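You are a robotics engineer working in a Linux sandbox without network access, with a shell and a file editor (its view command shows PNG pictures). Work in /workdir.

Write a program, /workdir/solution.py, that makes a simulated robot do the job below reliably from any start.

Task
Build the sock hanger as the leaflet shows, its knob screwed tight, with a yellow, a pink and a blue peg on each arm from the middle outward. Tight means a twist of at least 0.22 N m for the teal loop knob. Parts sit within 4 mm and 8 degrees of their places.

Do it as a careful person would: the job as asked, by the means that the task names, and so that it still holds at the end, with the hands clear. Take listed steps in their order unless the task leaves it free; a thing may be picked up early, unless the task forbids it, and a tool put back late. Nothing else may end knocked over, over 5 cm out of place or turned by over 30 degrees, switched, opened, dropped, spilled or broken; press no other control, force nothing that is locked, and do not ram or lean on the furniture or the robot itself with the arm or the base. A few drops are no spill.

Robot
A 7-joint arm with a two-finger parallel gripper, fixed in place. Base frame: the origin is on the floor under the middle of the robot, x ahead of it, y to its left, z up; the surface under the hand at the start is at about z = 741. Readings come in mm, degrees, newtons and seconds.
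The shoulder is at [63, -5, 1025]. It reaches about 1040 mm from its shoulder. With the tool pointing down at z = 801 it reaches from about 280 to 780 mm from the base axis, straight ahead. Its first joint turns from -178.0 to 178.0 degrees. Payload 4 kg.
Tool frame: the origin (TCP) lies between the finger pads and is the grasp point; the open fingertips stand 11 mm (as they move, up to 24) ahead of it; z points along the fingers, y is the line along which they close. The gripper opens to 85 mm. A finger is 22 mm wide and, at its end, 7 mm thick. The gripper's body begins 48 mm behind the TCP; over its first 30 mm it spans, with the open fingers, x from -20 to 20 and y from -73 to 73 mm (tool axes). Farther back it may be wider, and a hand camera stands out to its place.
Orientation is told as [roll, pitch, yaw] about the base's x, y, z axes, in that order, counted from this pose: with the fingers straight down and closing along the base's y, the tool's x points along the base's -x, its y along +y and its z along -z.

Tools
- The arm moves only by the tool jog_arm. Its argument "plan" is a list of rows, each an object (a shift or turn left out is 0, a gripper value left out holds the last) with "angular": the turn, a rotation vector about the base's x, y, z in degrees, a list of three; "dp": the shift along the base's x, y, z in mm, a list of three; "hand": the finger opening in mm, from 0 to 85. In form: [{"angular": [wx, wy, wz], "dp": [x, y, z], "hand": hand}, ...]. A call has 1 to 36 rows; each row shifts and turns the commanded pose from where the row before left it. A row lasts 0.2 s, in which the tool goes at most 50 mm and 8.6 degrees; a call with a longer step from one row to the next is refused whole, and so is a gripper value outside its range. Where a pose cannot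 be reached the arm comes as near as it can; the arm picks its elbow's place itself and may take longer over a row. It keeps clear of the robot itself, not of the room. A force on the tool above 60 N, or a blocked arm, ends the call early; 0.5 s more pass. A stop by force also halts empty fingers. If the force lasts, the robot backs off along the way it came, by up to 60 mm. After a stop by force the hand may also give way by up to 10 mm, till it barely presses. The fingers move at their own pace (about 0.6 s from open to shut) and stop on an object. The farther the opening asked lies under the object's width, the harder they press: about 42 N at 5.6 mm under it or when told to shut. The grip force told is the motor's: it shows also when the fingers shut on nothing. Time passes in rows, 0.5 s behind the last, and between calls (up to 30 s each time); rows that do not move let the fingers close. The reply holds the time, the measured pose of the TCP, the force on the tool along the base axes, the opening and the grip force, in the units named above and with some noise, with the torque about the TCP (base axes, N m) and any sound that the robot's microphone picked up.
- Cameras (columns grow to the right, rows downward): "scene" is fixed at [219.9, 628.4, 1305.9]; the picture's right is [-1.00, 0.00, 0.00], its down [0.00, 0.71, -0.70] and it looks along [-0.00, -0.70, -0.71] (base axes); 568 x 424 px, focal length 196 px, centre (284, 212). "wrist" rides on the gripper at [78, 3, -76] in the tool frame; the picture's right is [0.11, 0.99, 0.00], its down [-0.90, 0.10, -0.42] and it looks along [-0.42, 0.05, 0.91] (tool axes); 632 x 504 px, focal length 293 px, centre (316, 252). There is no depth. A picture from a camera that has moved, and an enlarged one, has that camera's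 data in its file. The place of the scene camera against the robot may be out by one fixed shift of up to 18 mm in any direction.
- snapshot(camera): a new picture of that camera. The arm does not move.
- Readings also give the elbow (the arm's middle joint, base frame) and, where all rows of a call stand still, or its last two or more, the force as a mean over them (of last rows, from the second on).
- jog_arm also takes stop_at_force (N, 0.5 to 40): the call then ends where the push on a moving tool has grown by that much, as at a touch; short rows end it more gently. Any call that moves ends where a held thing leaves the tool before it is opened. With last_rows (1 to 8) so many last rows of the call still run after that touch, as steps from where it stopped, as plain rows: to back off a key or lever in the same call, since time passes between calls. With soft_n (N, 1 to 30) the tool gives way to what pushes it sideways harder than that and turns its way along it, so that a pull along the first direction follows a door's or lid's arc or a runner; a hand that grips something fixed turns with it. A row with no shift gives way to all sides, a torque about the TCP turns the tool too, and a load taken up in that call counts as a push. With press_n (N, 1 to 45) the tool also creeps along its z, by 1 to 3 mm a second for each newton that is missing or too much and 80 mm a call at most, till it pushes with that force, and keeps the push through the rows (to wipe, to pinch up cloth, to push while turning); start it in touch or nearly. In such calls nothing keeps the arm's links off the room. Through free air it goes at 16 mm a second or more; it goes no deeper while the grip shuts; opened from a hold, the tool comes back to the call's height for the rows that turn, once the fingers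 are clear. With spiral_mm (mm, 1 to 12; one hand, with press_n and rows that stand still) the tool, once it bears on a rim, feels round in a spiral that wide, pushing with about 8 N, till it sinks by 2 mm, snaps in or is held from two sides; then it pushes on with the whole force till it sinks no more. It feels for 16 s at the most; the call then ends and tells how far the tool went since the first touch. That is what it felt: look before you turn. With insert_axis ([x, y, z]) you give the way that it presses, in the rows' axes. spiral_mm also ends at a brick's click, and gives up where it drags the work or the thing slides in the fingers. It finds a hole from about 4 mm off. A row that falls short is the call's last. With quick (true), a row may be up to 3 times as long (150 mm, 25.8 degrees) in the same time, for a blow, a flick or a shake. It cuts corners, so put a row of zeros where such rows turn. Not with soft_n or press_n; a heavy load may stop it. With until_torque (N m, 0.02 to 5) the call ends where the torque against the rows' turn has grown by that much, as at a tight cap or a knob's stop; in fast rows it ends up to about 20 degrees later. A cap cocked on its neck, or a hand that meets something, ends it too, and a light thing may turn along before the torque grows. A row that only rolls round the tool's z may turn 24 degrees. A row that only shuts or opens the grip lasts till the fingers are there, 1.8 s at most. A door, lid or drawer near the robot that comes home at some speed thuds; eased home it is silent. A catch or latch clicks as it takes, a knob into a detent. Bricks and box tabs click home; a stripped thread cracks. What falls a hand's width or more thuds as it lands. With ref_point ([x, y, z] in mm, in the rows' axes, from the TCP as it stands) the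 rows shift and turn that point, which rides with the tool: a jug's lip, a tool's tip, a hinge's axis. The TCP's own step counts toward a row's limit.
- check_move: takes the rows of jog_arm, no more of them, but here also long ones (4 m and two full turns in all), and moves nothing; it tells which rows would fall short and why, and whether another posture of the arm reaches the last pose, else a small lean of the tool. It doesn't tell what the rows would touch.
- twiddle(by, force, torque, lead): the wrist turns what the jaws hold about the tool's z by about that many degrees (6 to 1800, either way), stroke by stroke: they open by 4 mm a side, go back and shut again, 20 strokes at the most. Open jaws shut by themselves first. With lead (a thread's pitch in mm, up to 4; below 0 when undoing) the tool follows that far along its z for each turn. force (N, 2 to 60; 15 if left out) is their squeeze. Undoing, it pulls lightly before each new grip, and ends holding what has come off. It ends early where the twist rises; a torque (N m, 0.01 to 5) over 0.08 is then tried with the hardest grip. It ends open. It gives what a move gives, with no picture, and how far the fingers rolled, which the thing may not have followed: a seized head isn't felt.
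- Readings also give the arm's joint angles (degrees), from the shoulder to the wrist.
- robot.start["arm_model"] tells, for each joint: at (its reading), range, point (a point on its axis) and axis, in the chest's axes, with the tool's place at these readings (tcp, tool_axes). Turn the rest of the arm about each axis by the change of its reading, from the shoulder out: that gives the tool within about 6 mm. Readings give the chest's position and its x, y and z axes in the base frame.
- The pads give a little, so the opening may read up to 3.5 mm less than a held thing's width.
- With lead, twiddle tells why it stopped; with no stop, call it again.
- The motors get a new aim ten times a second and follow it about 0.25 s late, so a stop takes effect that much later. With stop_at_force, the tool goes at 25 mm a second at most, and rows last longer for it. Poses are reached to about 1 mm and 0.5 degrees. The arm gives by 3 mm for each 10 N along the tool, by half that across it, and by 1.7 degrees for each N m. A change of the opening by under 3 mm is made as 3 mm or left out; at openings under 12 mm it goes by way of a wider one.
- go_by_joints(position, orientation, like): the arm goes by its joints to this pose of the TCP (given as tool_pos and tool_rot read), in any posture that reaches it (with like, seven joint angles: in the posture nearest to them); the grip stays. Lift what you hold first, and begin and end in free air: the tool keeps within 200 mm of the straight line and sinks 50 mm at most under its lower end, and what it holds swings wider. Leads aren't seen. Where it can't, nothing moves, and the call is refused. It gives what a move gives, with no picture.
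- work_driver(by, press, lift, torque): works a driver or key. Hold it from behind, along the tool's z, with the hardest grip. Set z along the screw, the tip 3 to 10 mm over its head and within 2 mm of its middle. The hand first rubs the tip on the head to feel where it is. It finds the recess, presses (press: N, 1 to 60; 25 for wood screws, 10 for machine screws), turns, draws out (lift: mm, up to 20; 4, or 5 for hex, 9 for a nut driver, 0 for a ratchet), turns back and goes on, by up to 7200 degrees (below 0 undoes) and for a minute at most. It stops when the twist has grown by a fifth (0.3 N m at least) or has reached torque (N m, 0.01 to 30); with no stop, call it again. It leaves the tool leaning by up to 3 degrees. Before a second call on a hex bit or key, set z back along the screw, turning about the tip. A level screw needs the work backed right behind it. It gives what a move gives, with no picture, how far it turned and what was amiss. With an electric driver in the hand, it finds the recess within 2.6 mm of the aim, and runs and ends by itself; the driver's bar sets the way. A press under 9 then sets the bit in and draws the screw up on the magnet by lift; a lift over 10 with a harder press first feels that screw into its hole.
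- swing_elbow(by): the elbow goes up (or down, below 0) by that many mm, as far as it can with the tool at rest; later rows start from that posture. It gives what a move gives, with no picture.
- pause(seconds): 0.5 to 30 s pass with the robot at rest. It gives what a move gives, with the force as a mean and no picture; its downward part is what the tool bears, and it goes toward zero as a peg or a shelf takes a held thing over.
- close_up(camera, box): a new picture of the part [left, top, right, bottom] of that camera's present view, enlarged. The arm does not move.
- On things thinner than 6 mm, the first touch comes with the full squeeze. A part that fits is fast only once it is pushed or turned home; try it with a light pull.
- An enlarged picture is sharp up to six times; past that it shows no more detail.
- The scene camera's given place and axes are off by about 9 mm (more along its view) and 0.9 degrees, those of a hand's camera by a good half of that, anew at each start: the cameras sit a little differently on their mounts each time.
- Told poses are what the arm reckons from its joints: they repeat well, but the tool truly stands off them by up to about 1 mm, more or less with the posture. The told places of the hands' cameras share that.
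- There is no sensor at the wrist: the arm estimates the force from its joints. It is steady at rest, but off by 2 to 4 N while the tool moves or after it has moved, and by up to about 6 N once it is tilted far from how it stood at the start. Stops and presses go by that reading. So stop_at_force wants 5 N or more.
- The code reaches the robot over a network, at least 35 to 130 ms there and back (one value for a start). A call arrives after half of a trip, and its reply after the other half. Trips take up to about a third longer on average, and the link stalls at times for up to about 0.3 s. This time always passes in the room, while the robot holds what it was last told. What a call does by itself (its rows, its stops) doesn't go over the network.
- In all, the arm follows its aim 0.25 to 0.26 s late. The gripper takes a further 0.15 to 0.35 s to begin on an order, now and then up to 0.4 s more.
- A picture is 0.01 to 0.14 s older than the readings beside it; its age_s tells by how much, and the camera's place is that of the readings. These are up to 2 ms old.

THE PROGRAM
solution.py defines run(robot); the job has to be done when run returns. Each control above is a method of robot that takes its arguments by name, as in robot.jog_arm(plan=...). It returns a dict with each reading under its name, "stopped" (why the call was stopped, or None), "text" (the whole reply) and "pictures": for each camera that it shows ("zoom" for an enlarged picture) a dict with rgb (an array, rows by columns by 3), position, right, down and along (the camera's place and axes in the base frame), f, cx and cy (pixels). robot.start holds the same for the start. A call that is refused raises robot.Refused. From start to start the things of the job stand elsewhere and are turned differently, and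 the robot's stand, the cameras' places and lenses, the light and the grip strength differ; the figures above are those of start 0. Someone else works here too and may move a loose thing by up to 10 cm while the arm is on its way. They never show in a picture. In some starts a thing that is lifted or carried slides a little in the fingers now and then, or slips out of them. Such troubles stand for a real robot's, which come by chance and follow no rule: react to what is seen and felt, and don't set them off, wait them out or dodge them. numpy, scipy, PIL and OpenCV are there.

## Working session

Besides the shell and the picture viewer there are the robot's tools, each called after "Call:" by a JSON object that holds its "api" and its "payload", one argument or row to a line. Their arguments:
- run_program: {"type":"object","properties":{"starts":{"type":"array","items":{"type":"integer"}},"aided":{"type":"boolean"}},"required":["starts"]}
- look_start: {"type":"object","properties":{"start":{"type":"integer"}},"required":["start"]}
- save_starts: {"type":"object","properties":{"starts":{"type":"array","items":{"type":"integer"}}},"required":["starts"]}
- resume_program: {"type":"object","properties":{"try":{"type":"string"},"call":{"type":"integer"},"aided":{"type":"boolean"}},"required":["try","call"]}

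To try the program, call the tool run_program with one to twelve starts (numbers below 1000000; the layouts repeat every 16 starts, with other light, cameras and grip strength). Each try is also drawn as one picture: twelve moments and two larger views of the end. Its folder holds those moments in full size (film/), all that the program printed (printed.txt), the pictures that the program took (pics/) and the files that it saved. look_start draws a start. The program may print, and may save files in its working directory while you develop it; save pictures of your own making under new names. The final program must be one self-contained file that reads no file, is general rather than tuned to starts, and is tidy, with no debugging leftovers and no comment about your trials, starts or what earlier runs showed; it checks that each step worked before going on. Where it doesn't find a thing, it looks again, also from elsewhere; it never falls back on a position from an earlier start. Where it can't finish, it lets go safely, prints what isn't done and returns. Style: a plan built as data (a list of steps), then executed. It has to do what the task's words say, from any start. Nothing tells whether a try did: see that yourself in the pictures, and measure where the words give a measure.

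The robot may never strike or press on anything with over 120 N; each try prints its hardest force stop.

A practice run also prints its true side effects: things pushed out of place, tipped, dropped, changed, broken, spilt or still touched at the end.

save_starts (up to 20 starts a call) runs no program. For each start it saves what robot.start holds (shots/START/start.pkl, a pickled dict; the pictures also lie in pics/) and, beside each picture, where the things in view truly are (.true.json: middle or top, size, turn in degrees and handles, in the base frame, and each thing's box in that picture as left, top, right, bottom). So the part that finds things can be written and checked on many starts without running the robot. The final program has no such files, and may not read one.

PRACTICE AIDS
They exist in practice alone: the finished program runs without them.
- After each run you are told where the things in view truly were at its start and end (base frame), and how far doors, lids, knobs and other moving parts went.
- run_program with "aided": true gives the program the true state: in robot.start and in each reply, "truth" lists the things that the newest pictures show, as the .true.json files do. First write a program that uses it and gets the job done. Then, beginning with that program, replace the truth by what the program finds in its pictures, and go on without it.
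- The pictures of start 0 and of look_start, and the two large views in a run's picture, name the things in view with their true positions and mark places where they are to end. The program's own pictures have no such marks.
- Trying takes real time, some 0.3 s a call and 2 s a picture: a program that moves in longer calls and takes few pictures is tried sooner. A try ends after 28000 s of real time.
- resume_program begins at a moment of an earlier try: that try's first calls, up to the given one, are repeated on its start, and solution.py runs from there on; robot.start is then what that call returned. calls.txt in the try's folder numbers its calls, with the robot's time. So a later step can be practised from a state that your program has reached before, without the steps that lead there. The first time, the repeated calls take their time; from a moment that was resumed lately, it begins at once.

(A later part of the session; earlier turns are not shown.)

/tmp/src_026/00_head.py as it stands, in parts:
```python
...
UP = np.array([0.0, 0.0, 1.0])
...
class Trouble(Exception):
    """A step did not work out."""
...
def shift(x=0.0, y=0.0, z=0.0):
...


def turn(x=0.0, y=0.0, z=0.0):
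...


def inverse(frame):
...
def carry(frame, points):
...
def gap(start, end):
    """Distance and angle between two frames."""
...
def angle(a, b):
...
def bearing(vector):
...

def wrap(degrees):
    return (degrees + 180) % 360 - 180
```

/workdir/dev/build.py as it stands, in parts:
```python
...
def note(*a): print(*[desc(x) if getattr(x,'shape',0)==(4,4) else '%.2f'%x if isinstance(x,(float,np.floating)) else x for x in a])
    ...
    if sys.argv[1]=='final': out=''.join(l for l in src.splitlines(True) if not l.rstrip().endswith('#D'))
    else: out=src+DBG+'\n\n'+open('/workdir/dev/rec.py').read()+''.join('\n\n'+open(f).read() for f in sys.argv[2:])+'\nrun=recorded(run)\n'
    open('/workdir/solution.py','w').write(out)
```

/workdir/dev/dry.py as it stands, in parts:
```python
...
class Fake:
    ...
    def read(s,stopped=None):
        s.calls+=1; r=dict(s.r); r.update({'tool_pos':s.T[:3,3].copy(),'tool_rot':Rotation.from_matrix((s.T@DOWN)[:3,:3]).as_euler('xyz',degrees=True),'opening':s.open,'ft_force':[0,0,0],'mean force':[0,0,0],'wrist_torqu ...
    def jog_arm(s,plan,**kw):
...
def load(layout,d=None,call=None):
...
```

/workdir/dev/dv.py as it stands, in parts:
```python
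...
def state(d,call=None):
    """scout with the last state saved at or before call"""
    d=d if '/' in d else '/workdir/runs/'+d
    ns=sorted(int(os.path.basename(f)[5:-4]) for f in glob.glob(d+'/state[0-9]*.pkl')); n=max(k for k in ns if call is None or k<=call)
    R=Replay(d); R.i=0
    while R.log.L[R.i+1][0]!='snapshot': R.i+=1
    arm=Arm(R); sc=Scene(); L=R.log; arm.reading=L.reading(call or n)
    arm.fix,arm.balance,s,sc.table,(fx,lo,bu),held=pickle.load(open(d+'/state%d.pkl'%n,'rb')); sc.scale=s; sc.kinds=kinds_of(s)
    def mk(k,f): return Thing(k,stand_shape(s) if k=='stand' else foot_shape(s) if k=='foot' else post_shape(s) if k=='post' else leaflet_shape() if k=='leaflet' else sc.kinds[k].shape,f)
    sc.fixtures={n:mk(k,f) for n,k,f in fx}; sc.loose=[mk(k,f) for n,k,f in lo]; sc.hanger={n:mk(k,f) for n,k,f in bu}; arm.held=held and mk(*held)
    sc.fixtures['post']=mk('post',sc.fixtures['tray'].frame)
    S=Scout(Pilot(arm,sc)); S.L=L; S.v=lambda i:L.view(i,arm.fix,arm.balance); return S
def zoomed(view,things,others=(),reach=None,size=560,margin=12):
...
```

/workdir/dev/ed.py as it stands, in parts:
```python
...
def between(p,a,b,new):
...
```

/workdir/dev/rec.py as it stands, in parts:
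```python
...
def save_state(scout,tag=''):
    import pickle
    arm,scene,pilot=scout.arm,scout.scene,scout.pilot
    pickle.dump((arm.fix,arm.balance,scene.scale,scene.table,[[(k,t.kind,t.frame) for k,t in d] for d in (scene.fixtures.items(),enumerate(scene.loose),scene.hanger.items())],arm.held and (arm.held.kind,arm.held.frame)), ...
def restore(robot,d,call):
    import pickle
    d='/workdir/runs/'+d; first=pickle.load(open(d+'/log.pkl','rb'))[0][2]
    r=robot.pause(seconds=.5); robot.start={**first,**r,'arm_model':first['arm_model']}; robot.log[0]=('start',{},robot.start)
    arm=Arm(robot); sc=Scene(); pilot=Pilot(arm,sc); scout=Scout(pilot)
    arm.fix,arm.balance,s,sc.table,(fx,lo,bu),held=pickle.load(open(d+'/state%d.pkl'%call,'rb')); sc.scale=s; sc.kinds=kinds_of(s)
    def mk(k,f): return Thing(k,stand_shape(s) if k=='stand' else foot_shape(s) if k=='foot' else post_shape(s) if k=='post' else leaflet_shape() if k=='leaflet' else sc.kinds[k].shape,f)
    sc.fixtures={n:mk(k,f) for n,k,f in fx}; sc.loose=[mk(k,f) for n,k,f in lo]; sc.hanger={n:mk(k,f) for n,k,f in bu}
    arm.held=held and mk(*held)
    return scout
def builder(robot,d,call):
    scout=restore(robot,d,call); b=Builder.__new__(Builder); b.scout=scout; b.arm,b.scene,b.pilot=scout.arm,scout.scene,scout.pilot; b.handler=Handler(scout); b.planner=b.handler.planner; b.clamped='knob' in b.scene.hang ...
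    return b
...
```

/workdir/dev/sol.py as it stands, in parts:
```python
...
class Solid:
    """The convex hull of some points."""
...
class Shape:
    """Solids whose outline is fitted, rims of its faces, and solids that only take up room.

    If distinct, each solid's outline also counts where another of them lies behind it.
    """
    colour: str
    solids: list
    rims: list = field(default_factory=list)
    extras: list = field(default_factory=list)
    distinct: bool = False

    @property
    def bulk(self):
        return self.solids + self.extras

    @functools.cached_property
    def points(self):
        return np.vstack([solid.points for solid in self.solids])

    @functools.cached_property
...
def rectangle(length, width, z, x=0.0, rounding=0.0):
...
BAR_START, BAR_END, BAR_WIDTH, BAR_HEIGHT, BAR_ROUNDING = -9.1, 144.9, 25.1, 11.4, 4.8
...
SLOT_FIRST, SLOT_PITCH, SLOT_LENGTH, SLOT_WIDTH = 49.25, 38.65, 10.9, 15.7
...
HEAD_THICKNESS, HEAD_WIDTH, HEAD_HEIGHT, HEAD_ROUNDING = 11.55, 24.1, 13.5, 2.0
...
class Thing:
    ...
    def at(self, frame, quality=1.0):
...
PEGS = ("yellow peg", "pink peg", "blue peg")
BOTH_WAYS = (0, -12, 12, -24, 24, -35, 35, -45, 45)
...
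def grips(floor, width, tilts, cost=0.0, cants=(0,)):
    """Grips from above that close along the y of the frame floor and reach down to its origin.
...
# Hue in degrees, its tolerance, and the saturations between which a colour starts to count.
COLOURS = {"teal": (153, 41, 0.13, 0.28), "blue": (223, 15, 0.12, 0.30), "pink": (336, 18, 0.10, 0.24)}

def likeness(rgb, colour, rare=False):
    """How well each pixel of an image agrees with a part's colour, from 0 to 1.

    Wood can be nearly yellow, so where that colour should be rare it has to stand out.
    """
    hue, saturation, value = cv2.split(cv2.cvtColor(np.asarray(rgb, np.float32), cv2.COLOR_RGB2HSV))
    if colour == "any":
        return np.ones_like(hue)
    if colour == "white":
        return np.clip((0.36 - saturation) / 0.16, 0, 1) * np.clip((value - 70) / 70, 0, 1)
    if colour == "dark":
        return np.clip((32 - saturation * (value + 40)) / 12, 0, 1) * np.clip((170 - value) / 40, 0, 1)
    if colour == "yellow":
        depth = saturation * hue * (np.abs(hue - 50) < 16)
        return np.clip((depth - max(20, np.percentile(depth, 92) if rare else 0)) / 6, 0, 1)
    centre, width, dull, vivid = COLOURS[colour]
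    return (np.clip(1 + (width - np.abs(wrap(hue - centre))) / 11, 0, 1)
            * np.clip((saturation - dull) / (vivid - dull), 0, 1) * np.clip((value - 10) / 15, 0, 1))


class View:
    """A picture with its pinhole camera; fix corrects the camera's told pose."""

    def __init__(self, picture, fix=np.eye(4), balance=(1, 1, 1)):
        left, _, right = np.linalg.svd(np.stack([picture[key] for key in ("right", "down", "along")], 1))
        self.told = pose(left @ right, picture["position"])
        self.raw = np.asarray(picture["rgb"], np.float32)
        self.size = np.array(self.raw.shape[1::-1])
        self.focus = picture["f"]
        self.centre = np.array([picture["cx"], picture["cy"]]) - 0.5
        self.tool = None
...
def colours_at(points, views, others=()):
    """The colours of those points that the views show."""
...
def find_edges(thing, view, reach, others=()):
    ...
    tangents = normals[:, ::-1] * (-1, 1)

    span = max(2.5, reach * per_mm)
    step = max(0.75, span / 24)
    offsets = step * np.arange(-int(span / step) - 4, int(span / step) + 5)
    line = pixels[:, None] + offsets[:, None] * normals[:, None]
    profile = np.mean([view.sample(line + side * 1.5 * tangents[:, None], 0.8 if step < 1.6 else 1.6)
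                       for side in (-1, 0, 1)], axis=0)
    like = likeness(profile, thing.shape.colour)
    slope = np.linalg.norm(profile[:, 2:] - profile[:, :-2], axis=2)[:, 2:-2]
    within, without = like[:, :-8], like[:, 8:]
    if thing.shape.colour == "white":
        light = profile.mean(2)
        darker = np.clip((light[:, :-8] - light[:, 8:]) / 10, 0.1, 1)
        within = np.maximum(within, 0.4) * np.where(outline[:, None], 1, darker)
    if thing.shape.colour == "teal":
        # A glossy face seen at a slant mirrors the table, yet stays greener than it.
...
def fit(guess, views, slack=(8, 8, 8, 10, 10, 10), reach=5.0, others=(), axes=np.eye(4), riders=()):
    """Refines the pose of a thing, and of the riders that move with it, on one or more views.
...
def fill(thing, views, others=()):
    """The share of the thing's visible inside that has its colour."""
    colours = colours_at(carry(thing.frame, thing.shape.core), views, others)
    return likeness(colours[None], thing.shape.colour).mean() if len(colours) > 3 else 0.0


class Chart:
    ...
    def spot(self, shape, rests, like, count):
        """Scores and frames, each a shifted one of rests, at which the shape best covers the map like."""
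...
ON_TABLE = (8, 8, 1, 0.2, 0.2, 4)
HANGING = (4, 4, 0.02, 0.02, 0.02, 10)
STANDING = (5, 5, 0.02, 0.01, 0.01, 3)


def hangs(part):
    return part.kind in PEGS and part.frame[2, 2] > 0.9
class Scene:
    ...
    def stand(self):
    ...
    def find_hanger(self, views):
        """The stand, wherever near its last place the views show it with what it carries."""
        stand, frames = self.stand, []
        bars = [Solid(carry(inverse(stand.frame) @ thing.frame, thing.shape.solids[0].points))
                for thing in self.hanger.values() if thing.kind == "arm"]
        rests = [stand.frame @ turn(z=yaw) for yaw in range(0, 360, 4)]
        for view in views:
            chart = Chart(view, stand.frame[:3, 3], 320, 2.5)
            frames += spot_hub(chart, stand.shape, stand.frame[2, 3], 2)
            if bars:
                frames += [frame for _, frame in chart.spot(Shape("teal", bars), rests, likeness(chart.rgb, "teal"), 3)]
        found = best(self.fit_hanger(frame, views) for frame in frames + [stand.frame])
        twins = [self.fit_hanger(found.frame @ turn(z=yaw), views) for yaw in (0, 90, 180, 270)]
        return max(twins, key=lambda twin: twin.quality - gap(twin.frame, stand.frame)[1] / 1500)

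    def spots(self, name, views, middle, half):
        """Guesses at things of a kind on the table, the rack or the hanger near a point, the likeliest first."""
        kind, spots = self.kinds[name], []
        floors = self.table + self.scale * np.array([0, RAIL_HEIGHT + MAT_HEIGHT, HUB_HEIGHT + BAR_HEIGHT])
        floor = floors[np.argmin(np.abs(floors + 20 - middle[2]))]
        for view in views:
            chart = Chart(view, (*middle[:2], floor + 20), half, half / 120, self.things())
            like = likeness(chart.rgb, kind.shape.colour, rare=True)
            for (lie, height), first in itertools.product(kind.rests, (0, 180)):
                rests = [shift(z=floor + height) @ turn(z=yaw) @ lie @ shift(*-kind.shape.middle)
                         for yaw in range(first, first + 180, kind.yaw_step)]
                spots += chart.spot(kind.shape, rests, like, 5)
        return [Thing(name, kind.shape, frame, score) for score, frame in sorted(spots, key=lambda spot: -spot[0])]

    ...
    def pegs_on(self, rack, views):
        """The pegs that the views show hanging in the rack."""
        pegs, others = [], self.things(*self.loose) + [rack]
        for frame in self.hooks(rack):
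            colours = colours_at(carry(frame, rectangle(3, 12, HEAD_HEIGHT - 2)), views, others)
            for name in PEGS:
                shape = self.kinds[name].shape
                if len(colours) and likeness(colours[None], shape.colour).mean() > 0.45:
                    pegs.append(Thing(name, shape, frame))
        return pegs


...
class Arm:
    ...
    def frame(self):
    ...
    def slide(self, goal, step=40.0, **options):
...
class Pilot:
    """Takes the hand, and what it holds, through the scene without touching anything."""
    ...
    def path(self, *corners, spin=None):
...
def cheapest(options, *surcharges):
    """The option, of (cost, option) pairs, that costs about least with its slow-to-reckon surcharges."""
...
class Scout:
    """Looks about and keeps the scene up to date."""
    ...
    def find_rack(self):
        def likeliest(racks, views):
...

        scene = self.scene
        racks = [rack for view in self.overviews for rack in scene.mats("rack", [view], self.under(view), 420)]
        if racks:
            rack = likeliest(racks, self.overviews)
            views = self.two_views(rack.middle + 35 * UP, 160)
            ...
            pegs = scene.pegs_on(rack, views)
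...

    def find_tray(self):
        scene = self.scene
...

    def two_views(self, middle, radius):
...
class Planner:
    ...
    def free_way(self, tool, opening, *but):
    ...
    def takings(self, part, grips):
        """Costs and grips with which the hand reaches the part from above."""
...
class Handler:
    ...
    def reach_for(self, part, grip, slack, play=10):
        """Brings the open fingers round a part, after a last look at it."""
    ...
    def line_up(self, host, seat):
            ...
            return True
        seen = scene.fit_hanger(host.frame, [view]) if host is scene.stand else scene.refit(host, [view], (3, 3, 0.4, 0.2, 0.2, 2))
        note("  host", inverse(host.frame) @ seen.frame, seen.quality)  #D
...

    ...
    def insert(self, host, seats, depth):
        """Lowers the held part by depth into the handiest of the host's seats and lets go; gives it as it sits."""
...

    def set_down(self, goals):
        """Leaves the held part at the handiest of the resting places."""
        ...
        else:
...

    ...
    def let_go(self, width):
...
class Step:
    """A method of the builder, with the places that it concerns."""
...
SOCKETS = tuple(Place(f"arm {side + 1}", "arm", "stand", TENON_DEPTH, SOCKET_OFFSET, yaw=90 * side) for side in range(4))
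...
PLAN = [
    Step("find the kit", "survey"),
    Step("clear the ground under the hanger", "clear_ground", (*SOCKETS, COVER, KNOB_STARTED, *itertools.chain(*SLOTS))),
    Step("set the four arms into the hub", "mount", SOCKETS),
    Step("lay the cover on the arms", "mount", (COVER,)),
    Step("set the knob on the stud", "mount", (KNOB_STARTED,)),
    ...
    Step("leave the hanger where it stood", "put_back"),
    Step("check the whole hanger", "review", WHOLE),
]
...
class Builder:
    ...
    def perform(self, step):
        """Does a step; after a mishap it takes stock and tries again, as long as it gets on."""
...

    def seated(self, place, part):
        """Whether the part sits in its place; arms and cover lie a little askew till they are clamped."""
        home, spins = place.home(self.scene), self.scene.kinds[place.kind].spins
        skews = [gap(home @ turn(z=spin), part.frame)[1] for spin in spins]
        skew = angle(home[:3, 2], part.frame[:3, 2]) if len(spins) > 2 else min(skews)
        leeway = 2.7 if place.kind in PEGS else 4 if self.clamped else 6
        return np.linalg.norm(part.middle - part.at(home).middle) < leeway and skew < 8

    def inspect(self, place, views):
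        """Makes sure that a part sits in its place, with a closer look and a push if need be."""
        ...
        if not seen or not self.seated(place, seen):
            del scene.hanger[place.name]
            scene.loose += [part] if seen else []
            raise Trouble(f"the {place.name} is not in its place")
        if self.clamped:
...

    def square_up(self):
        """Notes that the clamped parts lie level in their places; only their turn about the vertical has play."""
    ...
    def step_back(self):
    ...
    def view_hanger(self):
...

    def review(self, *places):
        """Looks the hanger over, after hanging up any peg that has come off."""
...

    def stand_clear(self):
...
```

View /tmp/m.png

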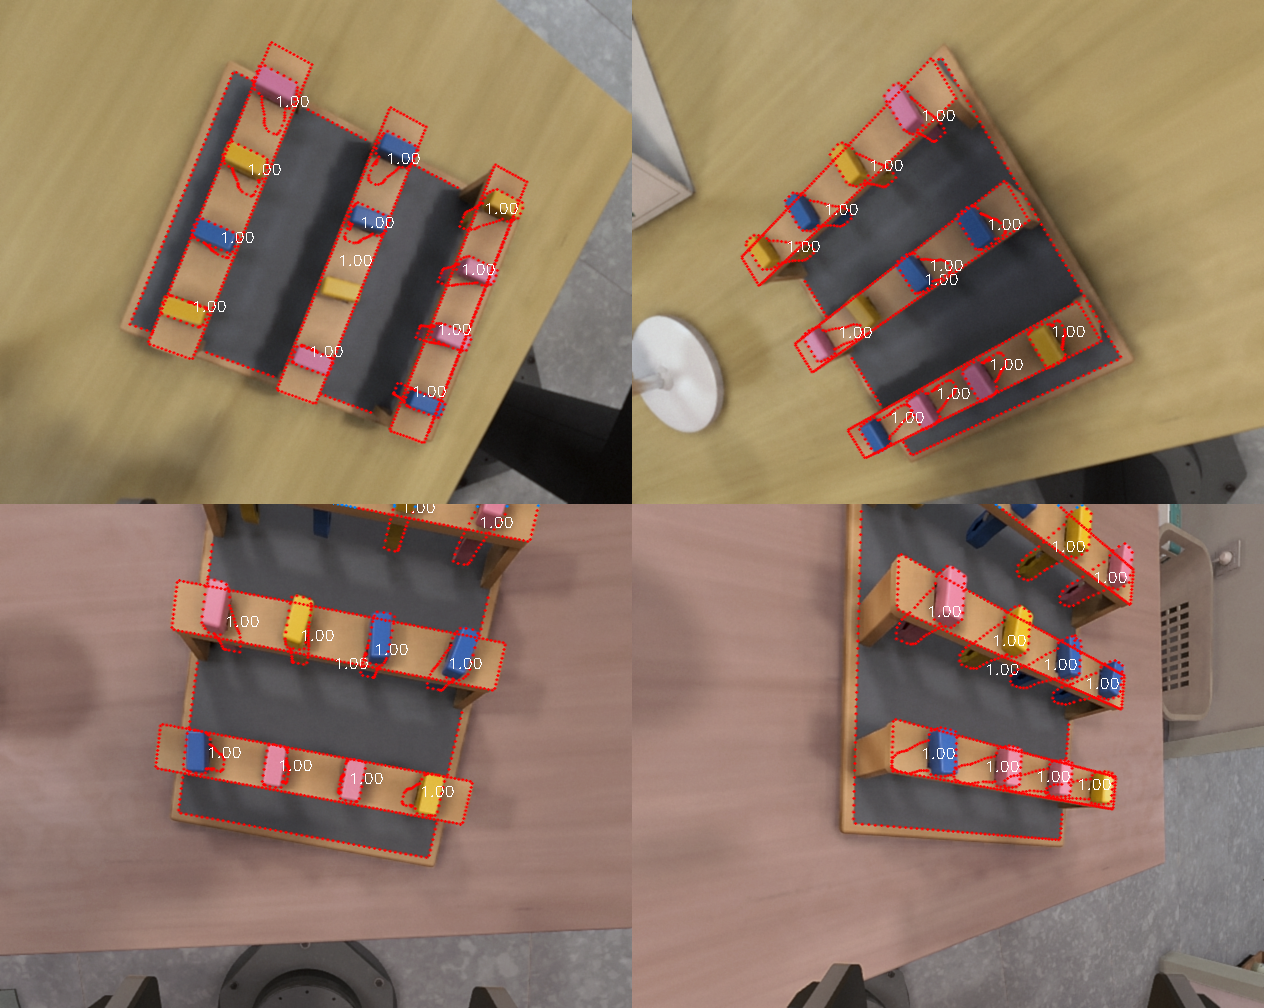

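```bash
cd /workdir && cat > /tmp/e1.py <<'E'
import sys; sys.path.insert(0,'dev'); from ed import *
sub(10,'''    If distinct, each solid's outline also counts where another of them lies behind it.
''','''    If distinct, each solid's outline also counts where another of them lies behind it.
    The tint is how far its hue has been seen to lie off the usual one of its colour.
''')
sub(10,'''    distinct: bool = False
''','''    distinct: bool = False
    tint: float = 0.0
''')
between(20,'COLOURS = {','    if colour == "any":','''COLOURS = {"teal": (155, 43, 0.13, 0.28), "blue": (223, 15, 0.12, 0.30), "pink": (343, 16, 0.10, 0.24)}


def hsv_planes(rgb):
    return cv2.split(cv2.cvtColor(np.asarray(rgb, np.float32), cv2.COLOR_RGB2HSV))


def likeness(rgb, shape, rare=False):
    """How well each pixel of an image agrees with a shape's colour, from 0 to 1.

    Wood can be nearly yellow, so where that colour should be rare it has to stand out.
    """
    colour, (hue, saturation, value) = shape.colour, hsv_planes(rgb)
''')
sub(20,'(np.abs(hue - 50) < 16)','(np.abs(hue - 49) < 17)')
sub(20,'wrap(hue - centre)','wrap(hue - centre - shape.tint)')
sub(20,'''

class View:''','''

def learn_tint(shape, colours):
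    """Shifts the hue expected of a shape half way to that of the colours seen on it."""
    if shape.colour in COLOURS and len(colours):
        shape.tint = np.median(wrap(hsv_planes(colours[None])[0] - COLOURS[shape.colour][0])) / 2


class View:''')
sub(20,'likeness(profile, thing.shape.colour)','likeness(profile, thing.shape)')
sub(20,'likeness(colours[None], thing.shape.colour)','likeness(colours[None], thing.shape)')
sub(30,'''        bars = [Solid(carry(inverse(stand.frame) @ thing.frame, thing.shape.solids[0].points))
                for thing in self.hanger.values() if thing.kind == "arm"]
''','''        bars = Shape("teal", [Solid(carry(inverse(stand.frame) @ thing.frame, thing.shape.solids[0].points))
                              for thing in self.hanger.values() if thing.kind == "arm"])
''')
sub(30,'''            if bars:
                frames += [frame for _, frame in chart.spot(Shape("teal", bars), rests, likeness(chart.rgb, "teal"), 3)]
''','''            if bars.solids:
                frames += [frame for _, frame in chart.spot(bars, rests, likeness(chart.rgb, bars), 3)]
''')
sub(30,'likeness(chart.rgb, kind.shape.colour, rare=True)','likeness(chart.rgb, kind.shape, rare=True)')
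sub(30,'''STANDING = (5, 5, 0.02, 0.01, 0.01, 3)
''','''STANDING = (5, 5, 0.02, 0.01, 0.01, 3)
MOUNTED = (3, 3, 0.4, 0.2, 0.2, 2)
ON_HEAD = rectangle(3, 12, HEAD_HEIGHT - 2)
''')
sub(30,'carry(frame, rectangle(3, 12, HEAD_HEIGHT - 2))','carry(frame, ON_HEAD)')
sub(30,'likeness(colours[None], shape.colour).mean() > 0.45','likeness(colours[None], shape).mean() > 0.3')
sub(70,'(3, 3, 0.4, 0.2, 0.2, 2)','MOUNTED')
between(60,'''        if racks:
''','    def find_tray','''        if not racks:
            raise Trouble("the rack is not in sight")
        rack = likeliest(racks, self.overviews)
        for enough in (12, 9):
            views = self.two_views(rack.middle + 35 * UP, 160)
            rack = likeliest([fit(rack.at(rack.frame @ shift(x)), views, ON_TABLE, 8) for x in range(-96, 97, 8)], views)
            pegs = scene.pegs_on(rack, views)
            note("rack", rack.frame, rack.quality, len(pegs))  #D
            if len(pegs) >= enough:
                break
        else:
            raise Trouble("the pegs are not in sight")
        for name in {peg.kind for peg in pegs}:
            heads = np.vstack([carry(peg.frame, ON_HEAD) for peg in pegs if peg.kind == name])
            learn_tint(scene.kinds[name].shape, colours_at(heads, views))
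            note("tint", name, scene.kinds[name].shape.tint)  #D
        scene.loose += pegs
        return rack

''')
sub(70,'''    def set_down(self, goals):''','''    def swivel(self, part, degrees):
        """Turns an arm within the play of its socket, by closing the fingers where its outer end should be."""
        def blocked(grip):
            return 0 if self.planner.free_way(part.frame @ grip.frame, grip.width + 30, part) else np.inf

        scale = self.scene.scale
        between_pegs = grips(shift(scale * (SLOT_FIRST + 1.5 * SLOT_PITCH)), scale * BAR_WIDTH, BOTH_WAYS)
        grip = cheapest(self.planner.takings(part, between_pegs), blocked)
        note("swivel", degrees, grip and grip.frame)  #D
        if grip:
            self.reach_for(part, grip, MOUNTED)
            self.arm.slide(part.frame @ turn(z=degrees) @ grip.frame, 3)
            self.arm.grip(grip.width - 1)
            note("  swivelled", self.arm.opening - grip.width, self.arm.force)  #D
            self.let_go(grip.width + 10)

    def set_down(self, goals):''')
sub(80,'''    Step("check the whole hanger"''','''    Step("set the arms square", "straighten", SOCKETS),
    Step("check the whole hanger"''')
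between(80,'    def seated(self','    def inspect(self','''    def seated(self, place, part):
        """Whether the part sits in its place, but for its play; arms and cover sag a little till they are clamped."""
        home, spins = place.home(self.scene), self.scene.kinds[place.kind].spins
        skews = [gap(home @ turn(z=spin), part.frame)[1] for spin in spins]
        skew = angle(home[:3, 2], part.frame[:3, 2]) if len(spins) > 2 else min(skews)
        leeway = 2.7 if place.kind in PEGS else 4 if self.clamped else 6
        return np.linalg.norm(part.middle - part.at(home @ turn(z=yaw_between(home, part.frame))).middle) < leeway and skew < 8

''')
sub('/workdir/src/00_head.py','''def wrap(degrees):
    return (degrees + 180) % 360 - 180
''','''def wrap(degrees):
    return (degrees + 180) % 360 - 180


def yaw_between(start, end):
    return wrap(bearing(end[:3, 0]) - bearing(start[:3, 0]))
''')
sub(80,'''    def review(self, *places):''','''    def straighten(self, *places):
        """Swings those arms back that stand to one side within the play of their sockets."""
        scene = self.scene
        for leeway in (0.9, 1.3, 2.5, 2.5):
            self.step_back()
            views = self.view_hanger()
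            for place in places:
                self.inspect(place, views)
            turns = {place: yaw_between(scene.hanger[place.name].frame, place.home(scene)) for place in places}
            note("turns", np.array(list(turns.values())))  #D
            askew = [place for place in places if abs(turns[place]) > leeway]
            if not askew:
                return
            for place in askew:
                self.handler.swivel(scene.hanger[place.name], turns[place])
                scene.hanger[place.name].frame = place.home(scene)
                self.square_up()
        raise Trouble("an arm stays askew")

    def review(self, *places):''')
E
python3 /tmp/e1.py && python3 dev/build.py && cat dev/x_loop.py; ls runs/026_start45/state* runs/026_start53/state*; grep SAVED runs/026_start45/out.txt | tail -3; cat dev/dry2.py | cut -c1-200; cat dev/show.sh
```

```text
def run(robot):
    b=builder(robot,'024_start42',621); arm,sc=b.arm,b.scene; knob=sc.hanger['knob']; s=sc.scale
    gs=grips(shift(z=s*KNOB_HEIGHT+2.5),2*s*LOOP_WIRE,(0,))
    grip=min(gs,key=lambda g:abs(arm.reach.joints(knob.frame@g.frame)[6]-30))
    b.handler.reach_for(knob,grip,(1,1,1,.01,.01,10)); 
    def rep(tag):
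        robot.close_up(camera='wrist',box=[200,200,430,400])
        note(tag,arm.reading['tool_pos'],arm.reading['tool_rot'][2],arm.force,arm.reading['wrist_torque'][2],arm.opening,arm.reading['grasp_force'],arm.reading.get('sound'),[(t['name'][-5:],t['yaw']) for t in REC.truth if 'stand' in t['name'] or 'knob' in t['name']])
    rep('open'); arm.grip(0); start=arm.frame; rep('shut')
    for n in (4,6,8):
        for k in range(n):
            arm.follow([arm.frame@turn(z=3)]); rep('turn')
        arm.grip(20); rep('free'); arm.grip(0); rep('shut')
    b.handler.let_go(grip.width); rep('free'); b.step_back()
runs/026_start45/state103.pkl
runs/026_start45/state132.pkl
runs/026_start45/state158.pkl
runs/026_start45/state189.pkl
runs/026_start45/state218.pkl
runs/026_start45/state276.pkl
runs/026_start45/state306.pkl
runs/026_start45/state334.pkl
runs/026_start45/state361.pkl
runs/026_start45/state391.pkl
runs/026_start45/state42.pkl
runs/026_start45/state565.pkl
runs/026_start45/state598.pkl
runs/026_start45/state631.pkl
runs/026_start45/state667.pkl
runs/026_start45/state700.pkl
runs/026_start45/state71.pkl
runs/026_start45/state734.pkl
runs/026_start45/state766.pkl
runs/026_start45/state812.pkl
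runs/026_start45/state847.pkl
runs/026_start45/state881.pkl
runs/026_start45/state915.pkl
runs/026_start45/state954.pkl
runs/026_start53/state114.pkl
runs/026_start53/state142.pkl
runs/026_start53/state170.pkl
runs/026_start53/state197.pkl
runs/026_start53/state224.pkl
runs/026_start53/state253.pkl
runs/026_start53/state324.pkl
runs/026_start53/state356.pkl
runs/026_start53/state389.pkl
runs/026_start53/state422.pkl
runs/026_start53/state454.pkl
runs/026_start53/state497.pkl
runs/026_start53/state540.pkl
runs/026_start53/state573.pkl
runs/026_start53/state58.pkl
runs/026_start53/state618.pkl
runs/026_start53/state651.pkl
runs/026_start53/state686.pkl
runs/026_start53/state718.pkl
runs/026_start53/state86.pkl
[881] SAVED blue peg
[915] SAVED blue peg
[954] SAVED blue peg
from dry import *
import warnings; warnings.simplefilter('ignore')
def top(b,extra=(),out='/tmp/m.png'):
    im=np.full((900,900,3),230,np.uint8); C={'any':(0,0,0),'teal':(150,150,0),'white':(90,90,90),'dark':(0,70,140),'yellow':(0,200,230),'pink':(180,100,240),'blue':(220,80,0),'black':(0,0,0)}
    f=lambda p:np.int32(np.c_[800-p[:,1],1000-p[:,0]]*.9)
    for t in b.scene.things()+list(extra):
        for s in t.shape.bulk: cv2.polylines(im,[cv2.convexHull(f(carry(t.frame,s.points)))],True,C[t.shape.colour],1,cv2.LINE_AA)
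    cv2.circle(im,tuple(map(int,f(b.arm.reach.shoulder[None])[0])),8,(0,0,0),-1)
    if out: cv2.imwrite(out,im)
    return im
def shuffled(l,seed):
    rng=np.random.default_rng(seed*16+l); b=load(l); sc=b.scene
    sc.loose=[t for t in sc.loose if t.kind not in PEGS]+[Thing(k,sc.kinds[k].shape,h) for k,h in zip(map(str,rng.permutation(4*PEGS)),sc.hooks(sc.fixtures['rack']))]
    if seed: sc.move_hanger(sc.stand.frame@turn(z=rng.uniform(-45,45)))
    return b,rng
if __name__=='__main__':
    patch()
    for seed in range(int(sys.argv[1]),int(sys.argv[2])):
        for l in map(int,sys.argv[3:]):
            b,rng=shuffled(l,seed)
            if play(b,tag='%d/%d'%(l,seed))!='ok': top(b,out='/tmp/f_%d_%d.png'%(l,seed))
cat /tmp/a.txt /tmp/b.txt | sed -E 's/ [a-z]\([01]\.[0-9],p10,s0\.[0-9]\)//g; s/!Trying again to[^,]*, as/!/g; s/ +/ /g' | cut -c1-${1:-230}
```

```bash
cd /workdir && cat > /tmp/e2.py <<'E'
import sys; sys.path.insert(0,'dev'); from ed import *
sub(80,'''            del scene.hanger[place.name]
            scene.loose += [part] if seen else []
''','''            if place.kind in PEGS or not self.clamped:
                del scene.hanger[place.name]
                scene.loose += [part] if seen else []
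''')
sub('/workdir/dev/dry.py',"'opening':s.open,","'opening':s.open,'grasp_force':35,")
sub('/workdir/dev/rec.py',"; note('SAVED',tag)","; note('SAVED',tag); pickle.dump({k:v.shape.tint for k,v in scene.kinds.items()},open('tints.pkl','wb'))")
sub('/workdir/dev/rec.py',"""    arm.held=held and mk(*held)
""","""    arm.held=held and mk(*held)
    import os
    for k,t in (pickle.load(open(d+'/tints.pkl','rb')) if os.path.exists(d+'/tints.pkl') else {}).items(): sc.kinds[k].shape.tint=t
""")
sub('/workdir/dev/dv.py',"""    S=Scout(Pilot(arm,sc));""","""    for k,t in (pickle.load(open(d+'/tints.pkl','rb')) if os.path.exists(d+'/tints.pkl') else {}).items(): sc.kinds[k].shape.tint=t
    S=Scout(Pilot(arm,sc));""")
E
python3 /tmp/e2.py; grep -n "wrist_torque" dev/dry.py | cut -c200-500
cat > dev/x_swivel.py <<'E'
def run(robot):
    b=builder(robot,'026_start45',954)
    def rep():
        T=REC.truth; st=[t for t in T if 'stand' in t['name']]; note('TRUE',st and (st[0]['centre'],st[0]['yaw']),[(t['yaw'],t['centre']) for t in T if 'hanger arm' in t['name']])
    for step in PLAN[8:]:
        b.perform(step); b.step_back(); b.view_hanger(); note(step.title); rep()
    b.stand_clear()
E
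(python3 dev/dry2.py 0 1 0 1 2 3 4 5 6 7 >/tmp/a.txt 2>&1 & python3 dev/dry2.py 0 1 8 9 10 11 12 13 14 15 >/tmp/b.txt 2>&1; wait; sh dev/show.sh 150); python3 dev/build.py dev dev/x_swivel.py
```

```text
0,0,0],'mean force':[0,0,0],'wrist_torque':[0,0,.6*(s.open<36)],'stopped':stopped,'joint angles':s.b.arm.reach.joints(s.T)}); return r
0/0 ok 12s short 0
1/0 ok 12s short 0 k(0.6,p5,s0.0)
2/0 ok 15s short 0 a(1.3,p2.5,s0.1) a(3.7,p10,s0.1) DOWN[498 599 777 0 0 16]
3/0 ok 13s short 0 a(0.8,p2.5,s0.0) a(0.8,p3.5,s0.0) a(3.0,p10,s0.0) b(8.3,p10,s0.0)
4/0 ok 26s short 0 DOWN[637 168 750 0 0 -5] a(0.0,p7,s0.0) a(1.4,p2.5,s0.0) DOWN[518 508 786 0 0 -5]
5/0 ok 16s short 0 DOWN[ 565 506 776 -174 90 0]
6/0 ok 19s short 0 DOWN[554 257 742 82 0 43] a(2.0,p10,s0.0) k(1.0,p7,s0.0) b(2.6,p10,s0.0)
7/0 ok 12s short 0 a(0.0,p3.5,s0.0)
8/0 ok 14s short 0 a(0.1,p2.5,s0.0) a(0.1,p2.5,s0.0) a(2.8,p10,s0.0) DOWN[459 553 787 0 0 -28]
9/0 ok 13s short 0 a(0.0,p2.5,s0.0) a(2.9,p10,s0.0) DOWN[478 538 768 0 0 -16]
10/0 ok 39s short 0 a(0.1,p7,s0.0) a(2.8,p10,s0.1) DOWN[477 470 776 0 0 -4] k(8.0,p10,s0.7) DOWN[495 358 757 34 90 0] DOWN[ 501 68 757 -116 90 0]
11/0 ok 19s short 0 a(3.4,p10,s0.0) DOWN[470 600 778 0 0 31] DOWN[538 578 767 131 -90 0]
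12/0 ok 19s short 0 DOWN[ 547 123 762 90 60 -177] a(0.1,p7,s0.0)
13/0 ok 17s short 0 a(0.3,p2.5,s0.0) DOWN[461 544 785 0 0 7] DOWN[461 544 785 0 0 7] p(0.3,p10,s1.0)
14/0 ok 15s short 0 a(3.0,p2.5,s0.0) DOWN[550 559 776 0 0 176] a(3.1,p10,s0.0)
15/0 ok 14s short 0 a(3.5,p10,s0.0) DOWN[488 544 776 0 0 17]
```

Call:
{"api": "resume_program", "payload": {
  "try": "026_start45",
  "call": 954,
  "aided": true
}}

```text
start 45: the program ran to its end; ended at 1967 s after 128 calls; force stops 0; side effects: none; picture: runs/027_start45/film.png
truly, at the start (base frame, mm): sock hanger stand middle [618.0, 322.0, 844.0], turned -145.0 degrees; teal hanger arm middle [500.0, 687.0, 779.0], turned 7.0 degrees; teal hanger arm middle [512.0, 647.0, 779.0], turned 9.0 degrees; teal hanger arm middle [512.0, 583.0, 779.0], turned 7.0 degrees; teal hanger arm middle [525.0, 525.0, 779.0], turned 20.0 degrees; white hub cover middle [645.0, 673.0, 770.0], turned 26.0 degrees; teal loop knob middle [668.0, 579.0, 780.0], turned 6.0 degrees; yellow hanging peg middle [731.0, 56.0, 797.0], turned 99.0 degrees; yellow hanging peg middle [580.0, -16.0, 797.0], turned 99.0 degrees; yellow hanging peg middle [644.0, 90.0, 797.0], turned 99.0 degrees; yellow hanging peg middle [715.0, 149.0, 797.0], turned -74.0 degrees; pink hanging peg middle [565.0, 77.0, 797.0], turned 108.0 degrees; pink hanging peg middle [738.0, 10.0, 797.0], turned 95.0 degrees; pink hanging peg middle [573.0, 30.0, 797.0], turned 99.0 degrees; pink hanging peg middle [636.0, 136.0, 797.0], turned -73.0 degrees; blue hanging peg middle [659.0, -3.0, 797.0], turned -77.0 degrees
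truly, at the end (base frame, mm): sock hanger stand middle [618.0, 323.0, 844.0], turned -147.0 degrees; teal hanger arm middle [531.0, 342.0, 900.0], turned 167.0 degrees; teal hanger arm middle [704.0, 303.0, 900.0], turned -13.0 degrees; teal hanger arm middle [637.0, 409.0, 900.0], turned 77.0 degrees; teal hanger arm middle [599.0, 236.0, 900.0], turned -102.0 degrees; white hub cover middle [618.0, 322.0, 921.0], turned -87.0 degrees; teal loop knob middle [618.0, 323.0, 947.0], turned 145.0 degrees; yellow hanging peg middle [602.0, 254.0, 899.0], turned 77.0 degrees; yellow hanging peg middle [687.0, 308.0, 899.0], turned -14.0 degrees; yellow hanging peg middle [634.0, 392.0, 899.0], turned -101.0 degrees; yellow hanging peg middle [549.0, 339.0, 899.0], turned 167.0 degrees; pink hanging peg middle [594.0, 217.0, 899.0], turned 78.0 degrees; pink hanging peg middle [724.0, 299.0, 899.0], turned 166.0 degrees; pink hanging peg middle [641.0, 428.0, 899.0], turned -102.0 degrees; pink hanging peg middle [512.0, 347.0, 899.0], turned 168.0 degrees; blue hanging peg middle [650.0, 465.0, 899.0], turned -102.0 degrees
```

```bash
cd /workdir && grep -vE "sighting (yellow|pink|blue)" runs/027_start45/out.txt | cut -c1-230 | tail -62
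```

```text
[2] SAVED blue peg
[2] take blue peg [557.5 122.6 814.8   0.   -0.1 -80.6] grip [  5.1   0.   28.6 180.   24.    0. ] 23.49 1.28 10
[6]   hanger [-0.2  0.1  0.  -0.   0.   0.8] 0.94
[8]   seen [ 0.1 -0.3 -0.   0.  -0.   0.1] 0.98
[13]   shut 23.70 [-0.3  0.5  0.1  0.  -0.2  0. ] [-1.08 -1.53 -1.54]
[19]   hanger [-0.2 -0.9 -0.   0.  -0.   1.6] 0.98
[21]   held [-1.3 -0.1 -0.3 -0.1  0.2 -0.1] 0.99 23.70 
[21]   host [-0.2  0.1 -0.3  0.  -0.  -0.1] 0.99
[23]   held [-0.2 -0.  -0.1  0.  -0.2  0. ] 0.99 23.70 
[23]   host [-0.1  0.1 -0.1 -0.  -0.   0. ] 0.98
[26]   entered 3.50 [-0.06  0.39 -3.92] [-2.63 -0.72  1.82]
[27]   entered 6 [-0.06  0.49 -5.92] [-2.51  0.24  0.77]
[37]   pressed 8 3.81 8.32
[38]   down 1 [-0.8 -0.9 -1.  -0.2  0.8  0.3] [ 0.2  -0.06  6.38]
[44]   hanger [-0.1 -0.1 -0.   0.  -0.   0.3] 0.92
[48] hang a blue peg in each outer slot
[48] TRUE ([618.0, 323.0, 844.0], -147.0) [(165.0, [532.0, 344.0, 900.0]), (-10.0, [705.0, 306.0, 899.0]), (76.0, [639.0, 409.0, 899.0]), (-102.0, [599.0, 236.0, 900.0])]
[50]   hanger [-0.4 -0.3  0.   0.   0.  -0.1] 0.83
[54] leave the hanger where it stood
[54] TRUE ([618.0, 323.0, 844.0], -147.0) [(165.0, [532.0, 344.0, 900.0]), (-10.0, [705.0, 306.0, 899.0]), (76.0, [639.0, 409.0, 899.0]), (-102.0, [599.0, 236.0, 900.0])]
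[56]   hanger [ 0.1 -0.1  0.   0.   0.  -0. ] 0.82
[60]   sighting arm 1 [-0.2  0.6 -0.2 -0.6  0.1 -1.4] 0.97
[60]   sighting arm 2 [ 0.2  0.5 -0.5 -0.7 -0.1 -1.6] 0.97
[60]   sighting arm 3 [ 0.3 -0.1  0.2  1.  -0.   0.5] 0.96
[60]   sighting arm 4 [-0.   0.2 -0.   0.7  0.   2.6] 0.89
[60] turns [ 1.41  1.65 -0.52 -2.58]
[60] swivel 1.41 [ 99.4   0.   26.  180.  -24.   -0. ]
[63]   hanger [ 0.4  0.5 -0.  -0.   0.   0.3] 0.96
[65]   seen [-0.1  1.1 -0.3 -0.   0.   0.1] 0.97
[65]   righted 7.03
[71]   swivelled -0.06 [-0.16 -0.03  1.17]
[73] swivel 1.65 [104.5   0.   23.6 180.    0.  180. ]
[77]   hanger [ 0.1  0.8 -0.  -0.   0.   0.2] 0.97
[79]   seen [ 0.5  0.4 -0.3 -0.  -0.   0.1] 1.00
[79]   righted 22.55
[85]   swivelled -0.06 [-0.06  2.09 -0.6 ]
[87] swivel -2.58 [ 99.4   0.   26.  180.  -24.   -0. ]
[91]   hanger [-0.4  0.   0.  -0.   0.   0.2] 0.96
[93]   seen [-0.6  0.3 -0.4 -0.   0.   0.1] 1.00
[93]   righted 8.89
[99]   swivelled 0.34 [-0.05  0.59  1.71]
[104]   hanger [-0.3  0.3  0.  -0.   0.   0.2] 0.94
[108]   sighting arm 1 [-0.3  0.1 -0.6 -0.3 -0.1  0. ] 0.97
[108]   sighting arm 2 [-0.3  0.5 -0.3 -0.8 -0.  -0.5] 0.97
[108]   sighting arm 3 [ 0.4  0.3 -0.2  0.7 -0.1  0.3] 0.93
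[108]   sighting arm 4 [-0.2  0.   0.1  1.2 -0.1  0.1] 0.94
[108] turns [-0.05  0.46 -0.27 -0.09]
[110]   hanger [-0.5  0.   0.  -0.  -0.   0.1] 0.88
[114] set the arms square
[114] TRUE ([618.0, 323.0, 844.0], -147.0) [(167.0, [531.0, 342.0, 900.0]), (-13.0, [704.0, 303.0, 900.0]), (77.0, [637.0, 409.0, 900.0]), (-102.0, [599.0, 236.0, 900.0])]
[116]   hanger [-0.3 -0.2  0.  -0.  -0.  -0. ] 0.88
[120]   sighting arm 1 [-0.3  0.3  0.3 -0.2  0.  -0.1] 1.00
[120]   sighting arm 2 [-0.6  0.3 -0.2 -0.6 -0.1 -0.6] 0.98
[120]   sighting arm 3 [-0.2  0.2  0.6  0.7 -0.2  0.1] 0.96
[120]   sighting arm 4 [-0.3  0.1  0.1  1.1 -0.1  0. ] 0.93
[120]   sighting cover [-0.2 -0.8  1.3 -2.   1.5 -1.1] 0.98
[120]   sighting knob [-0.2  0.2  0.8  0.5 -0.  67.4] 1.00
[122]   hanger [-0.4 -0.4  0.  -0.  -0.   0.1] 0.87
[126] check the whole hanger
[126] TRUE ([618.0, 323.0, 844.0], -147.0) [(167.0, [531.0, 342.0, 900.0]), (-13.0, [704.0, 303.0, 900.0]), (77.0, [637.0, 409.0, 900.0]), (-102.0, [599.0, 236.0, 900.0])]
```

```bash
cd /workdir && python3 dev/build.py dev && rm -rf /tmp/src_028 && cp -r src /tmp/src_028 && df -h /workdir | tail -1 && du -sh runs
```

```text
/dev/vda        252G  6.0G   76G   8% /
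4.5G	runs
```

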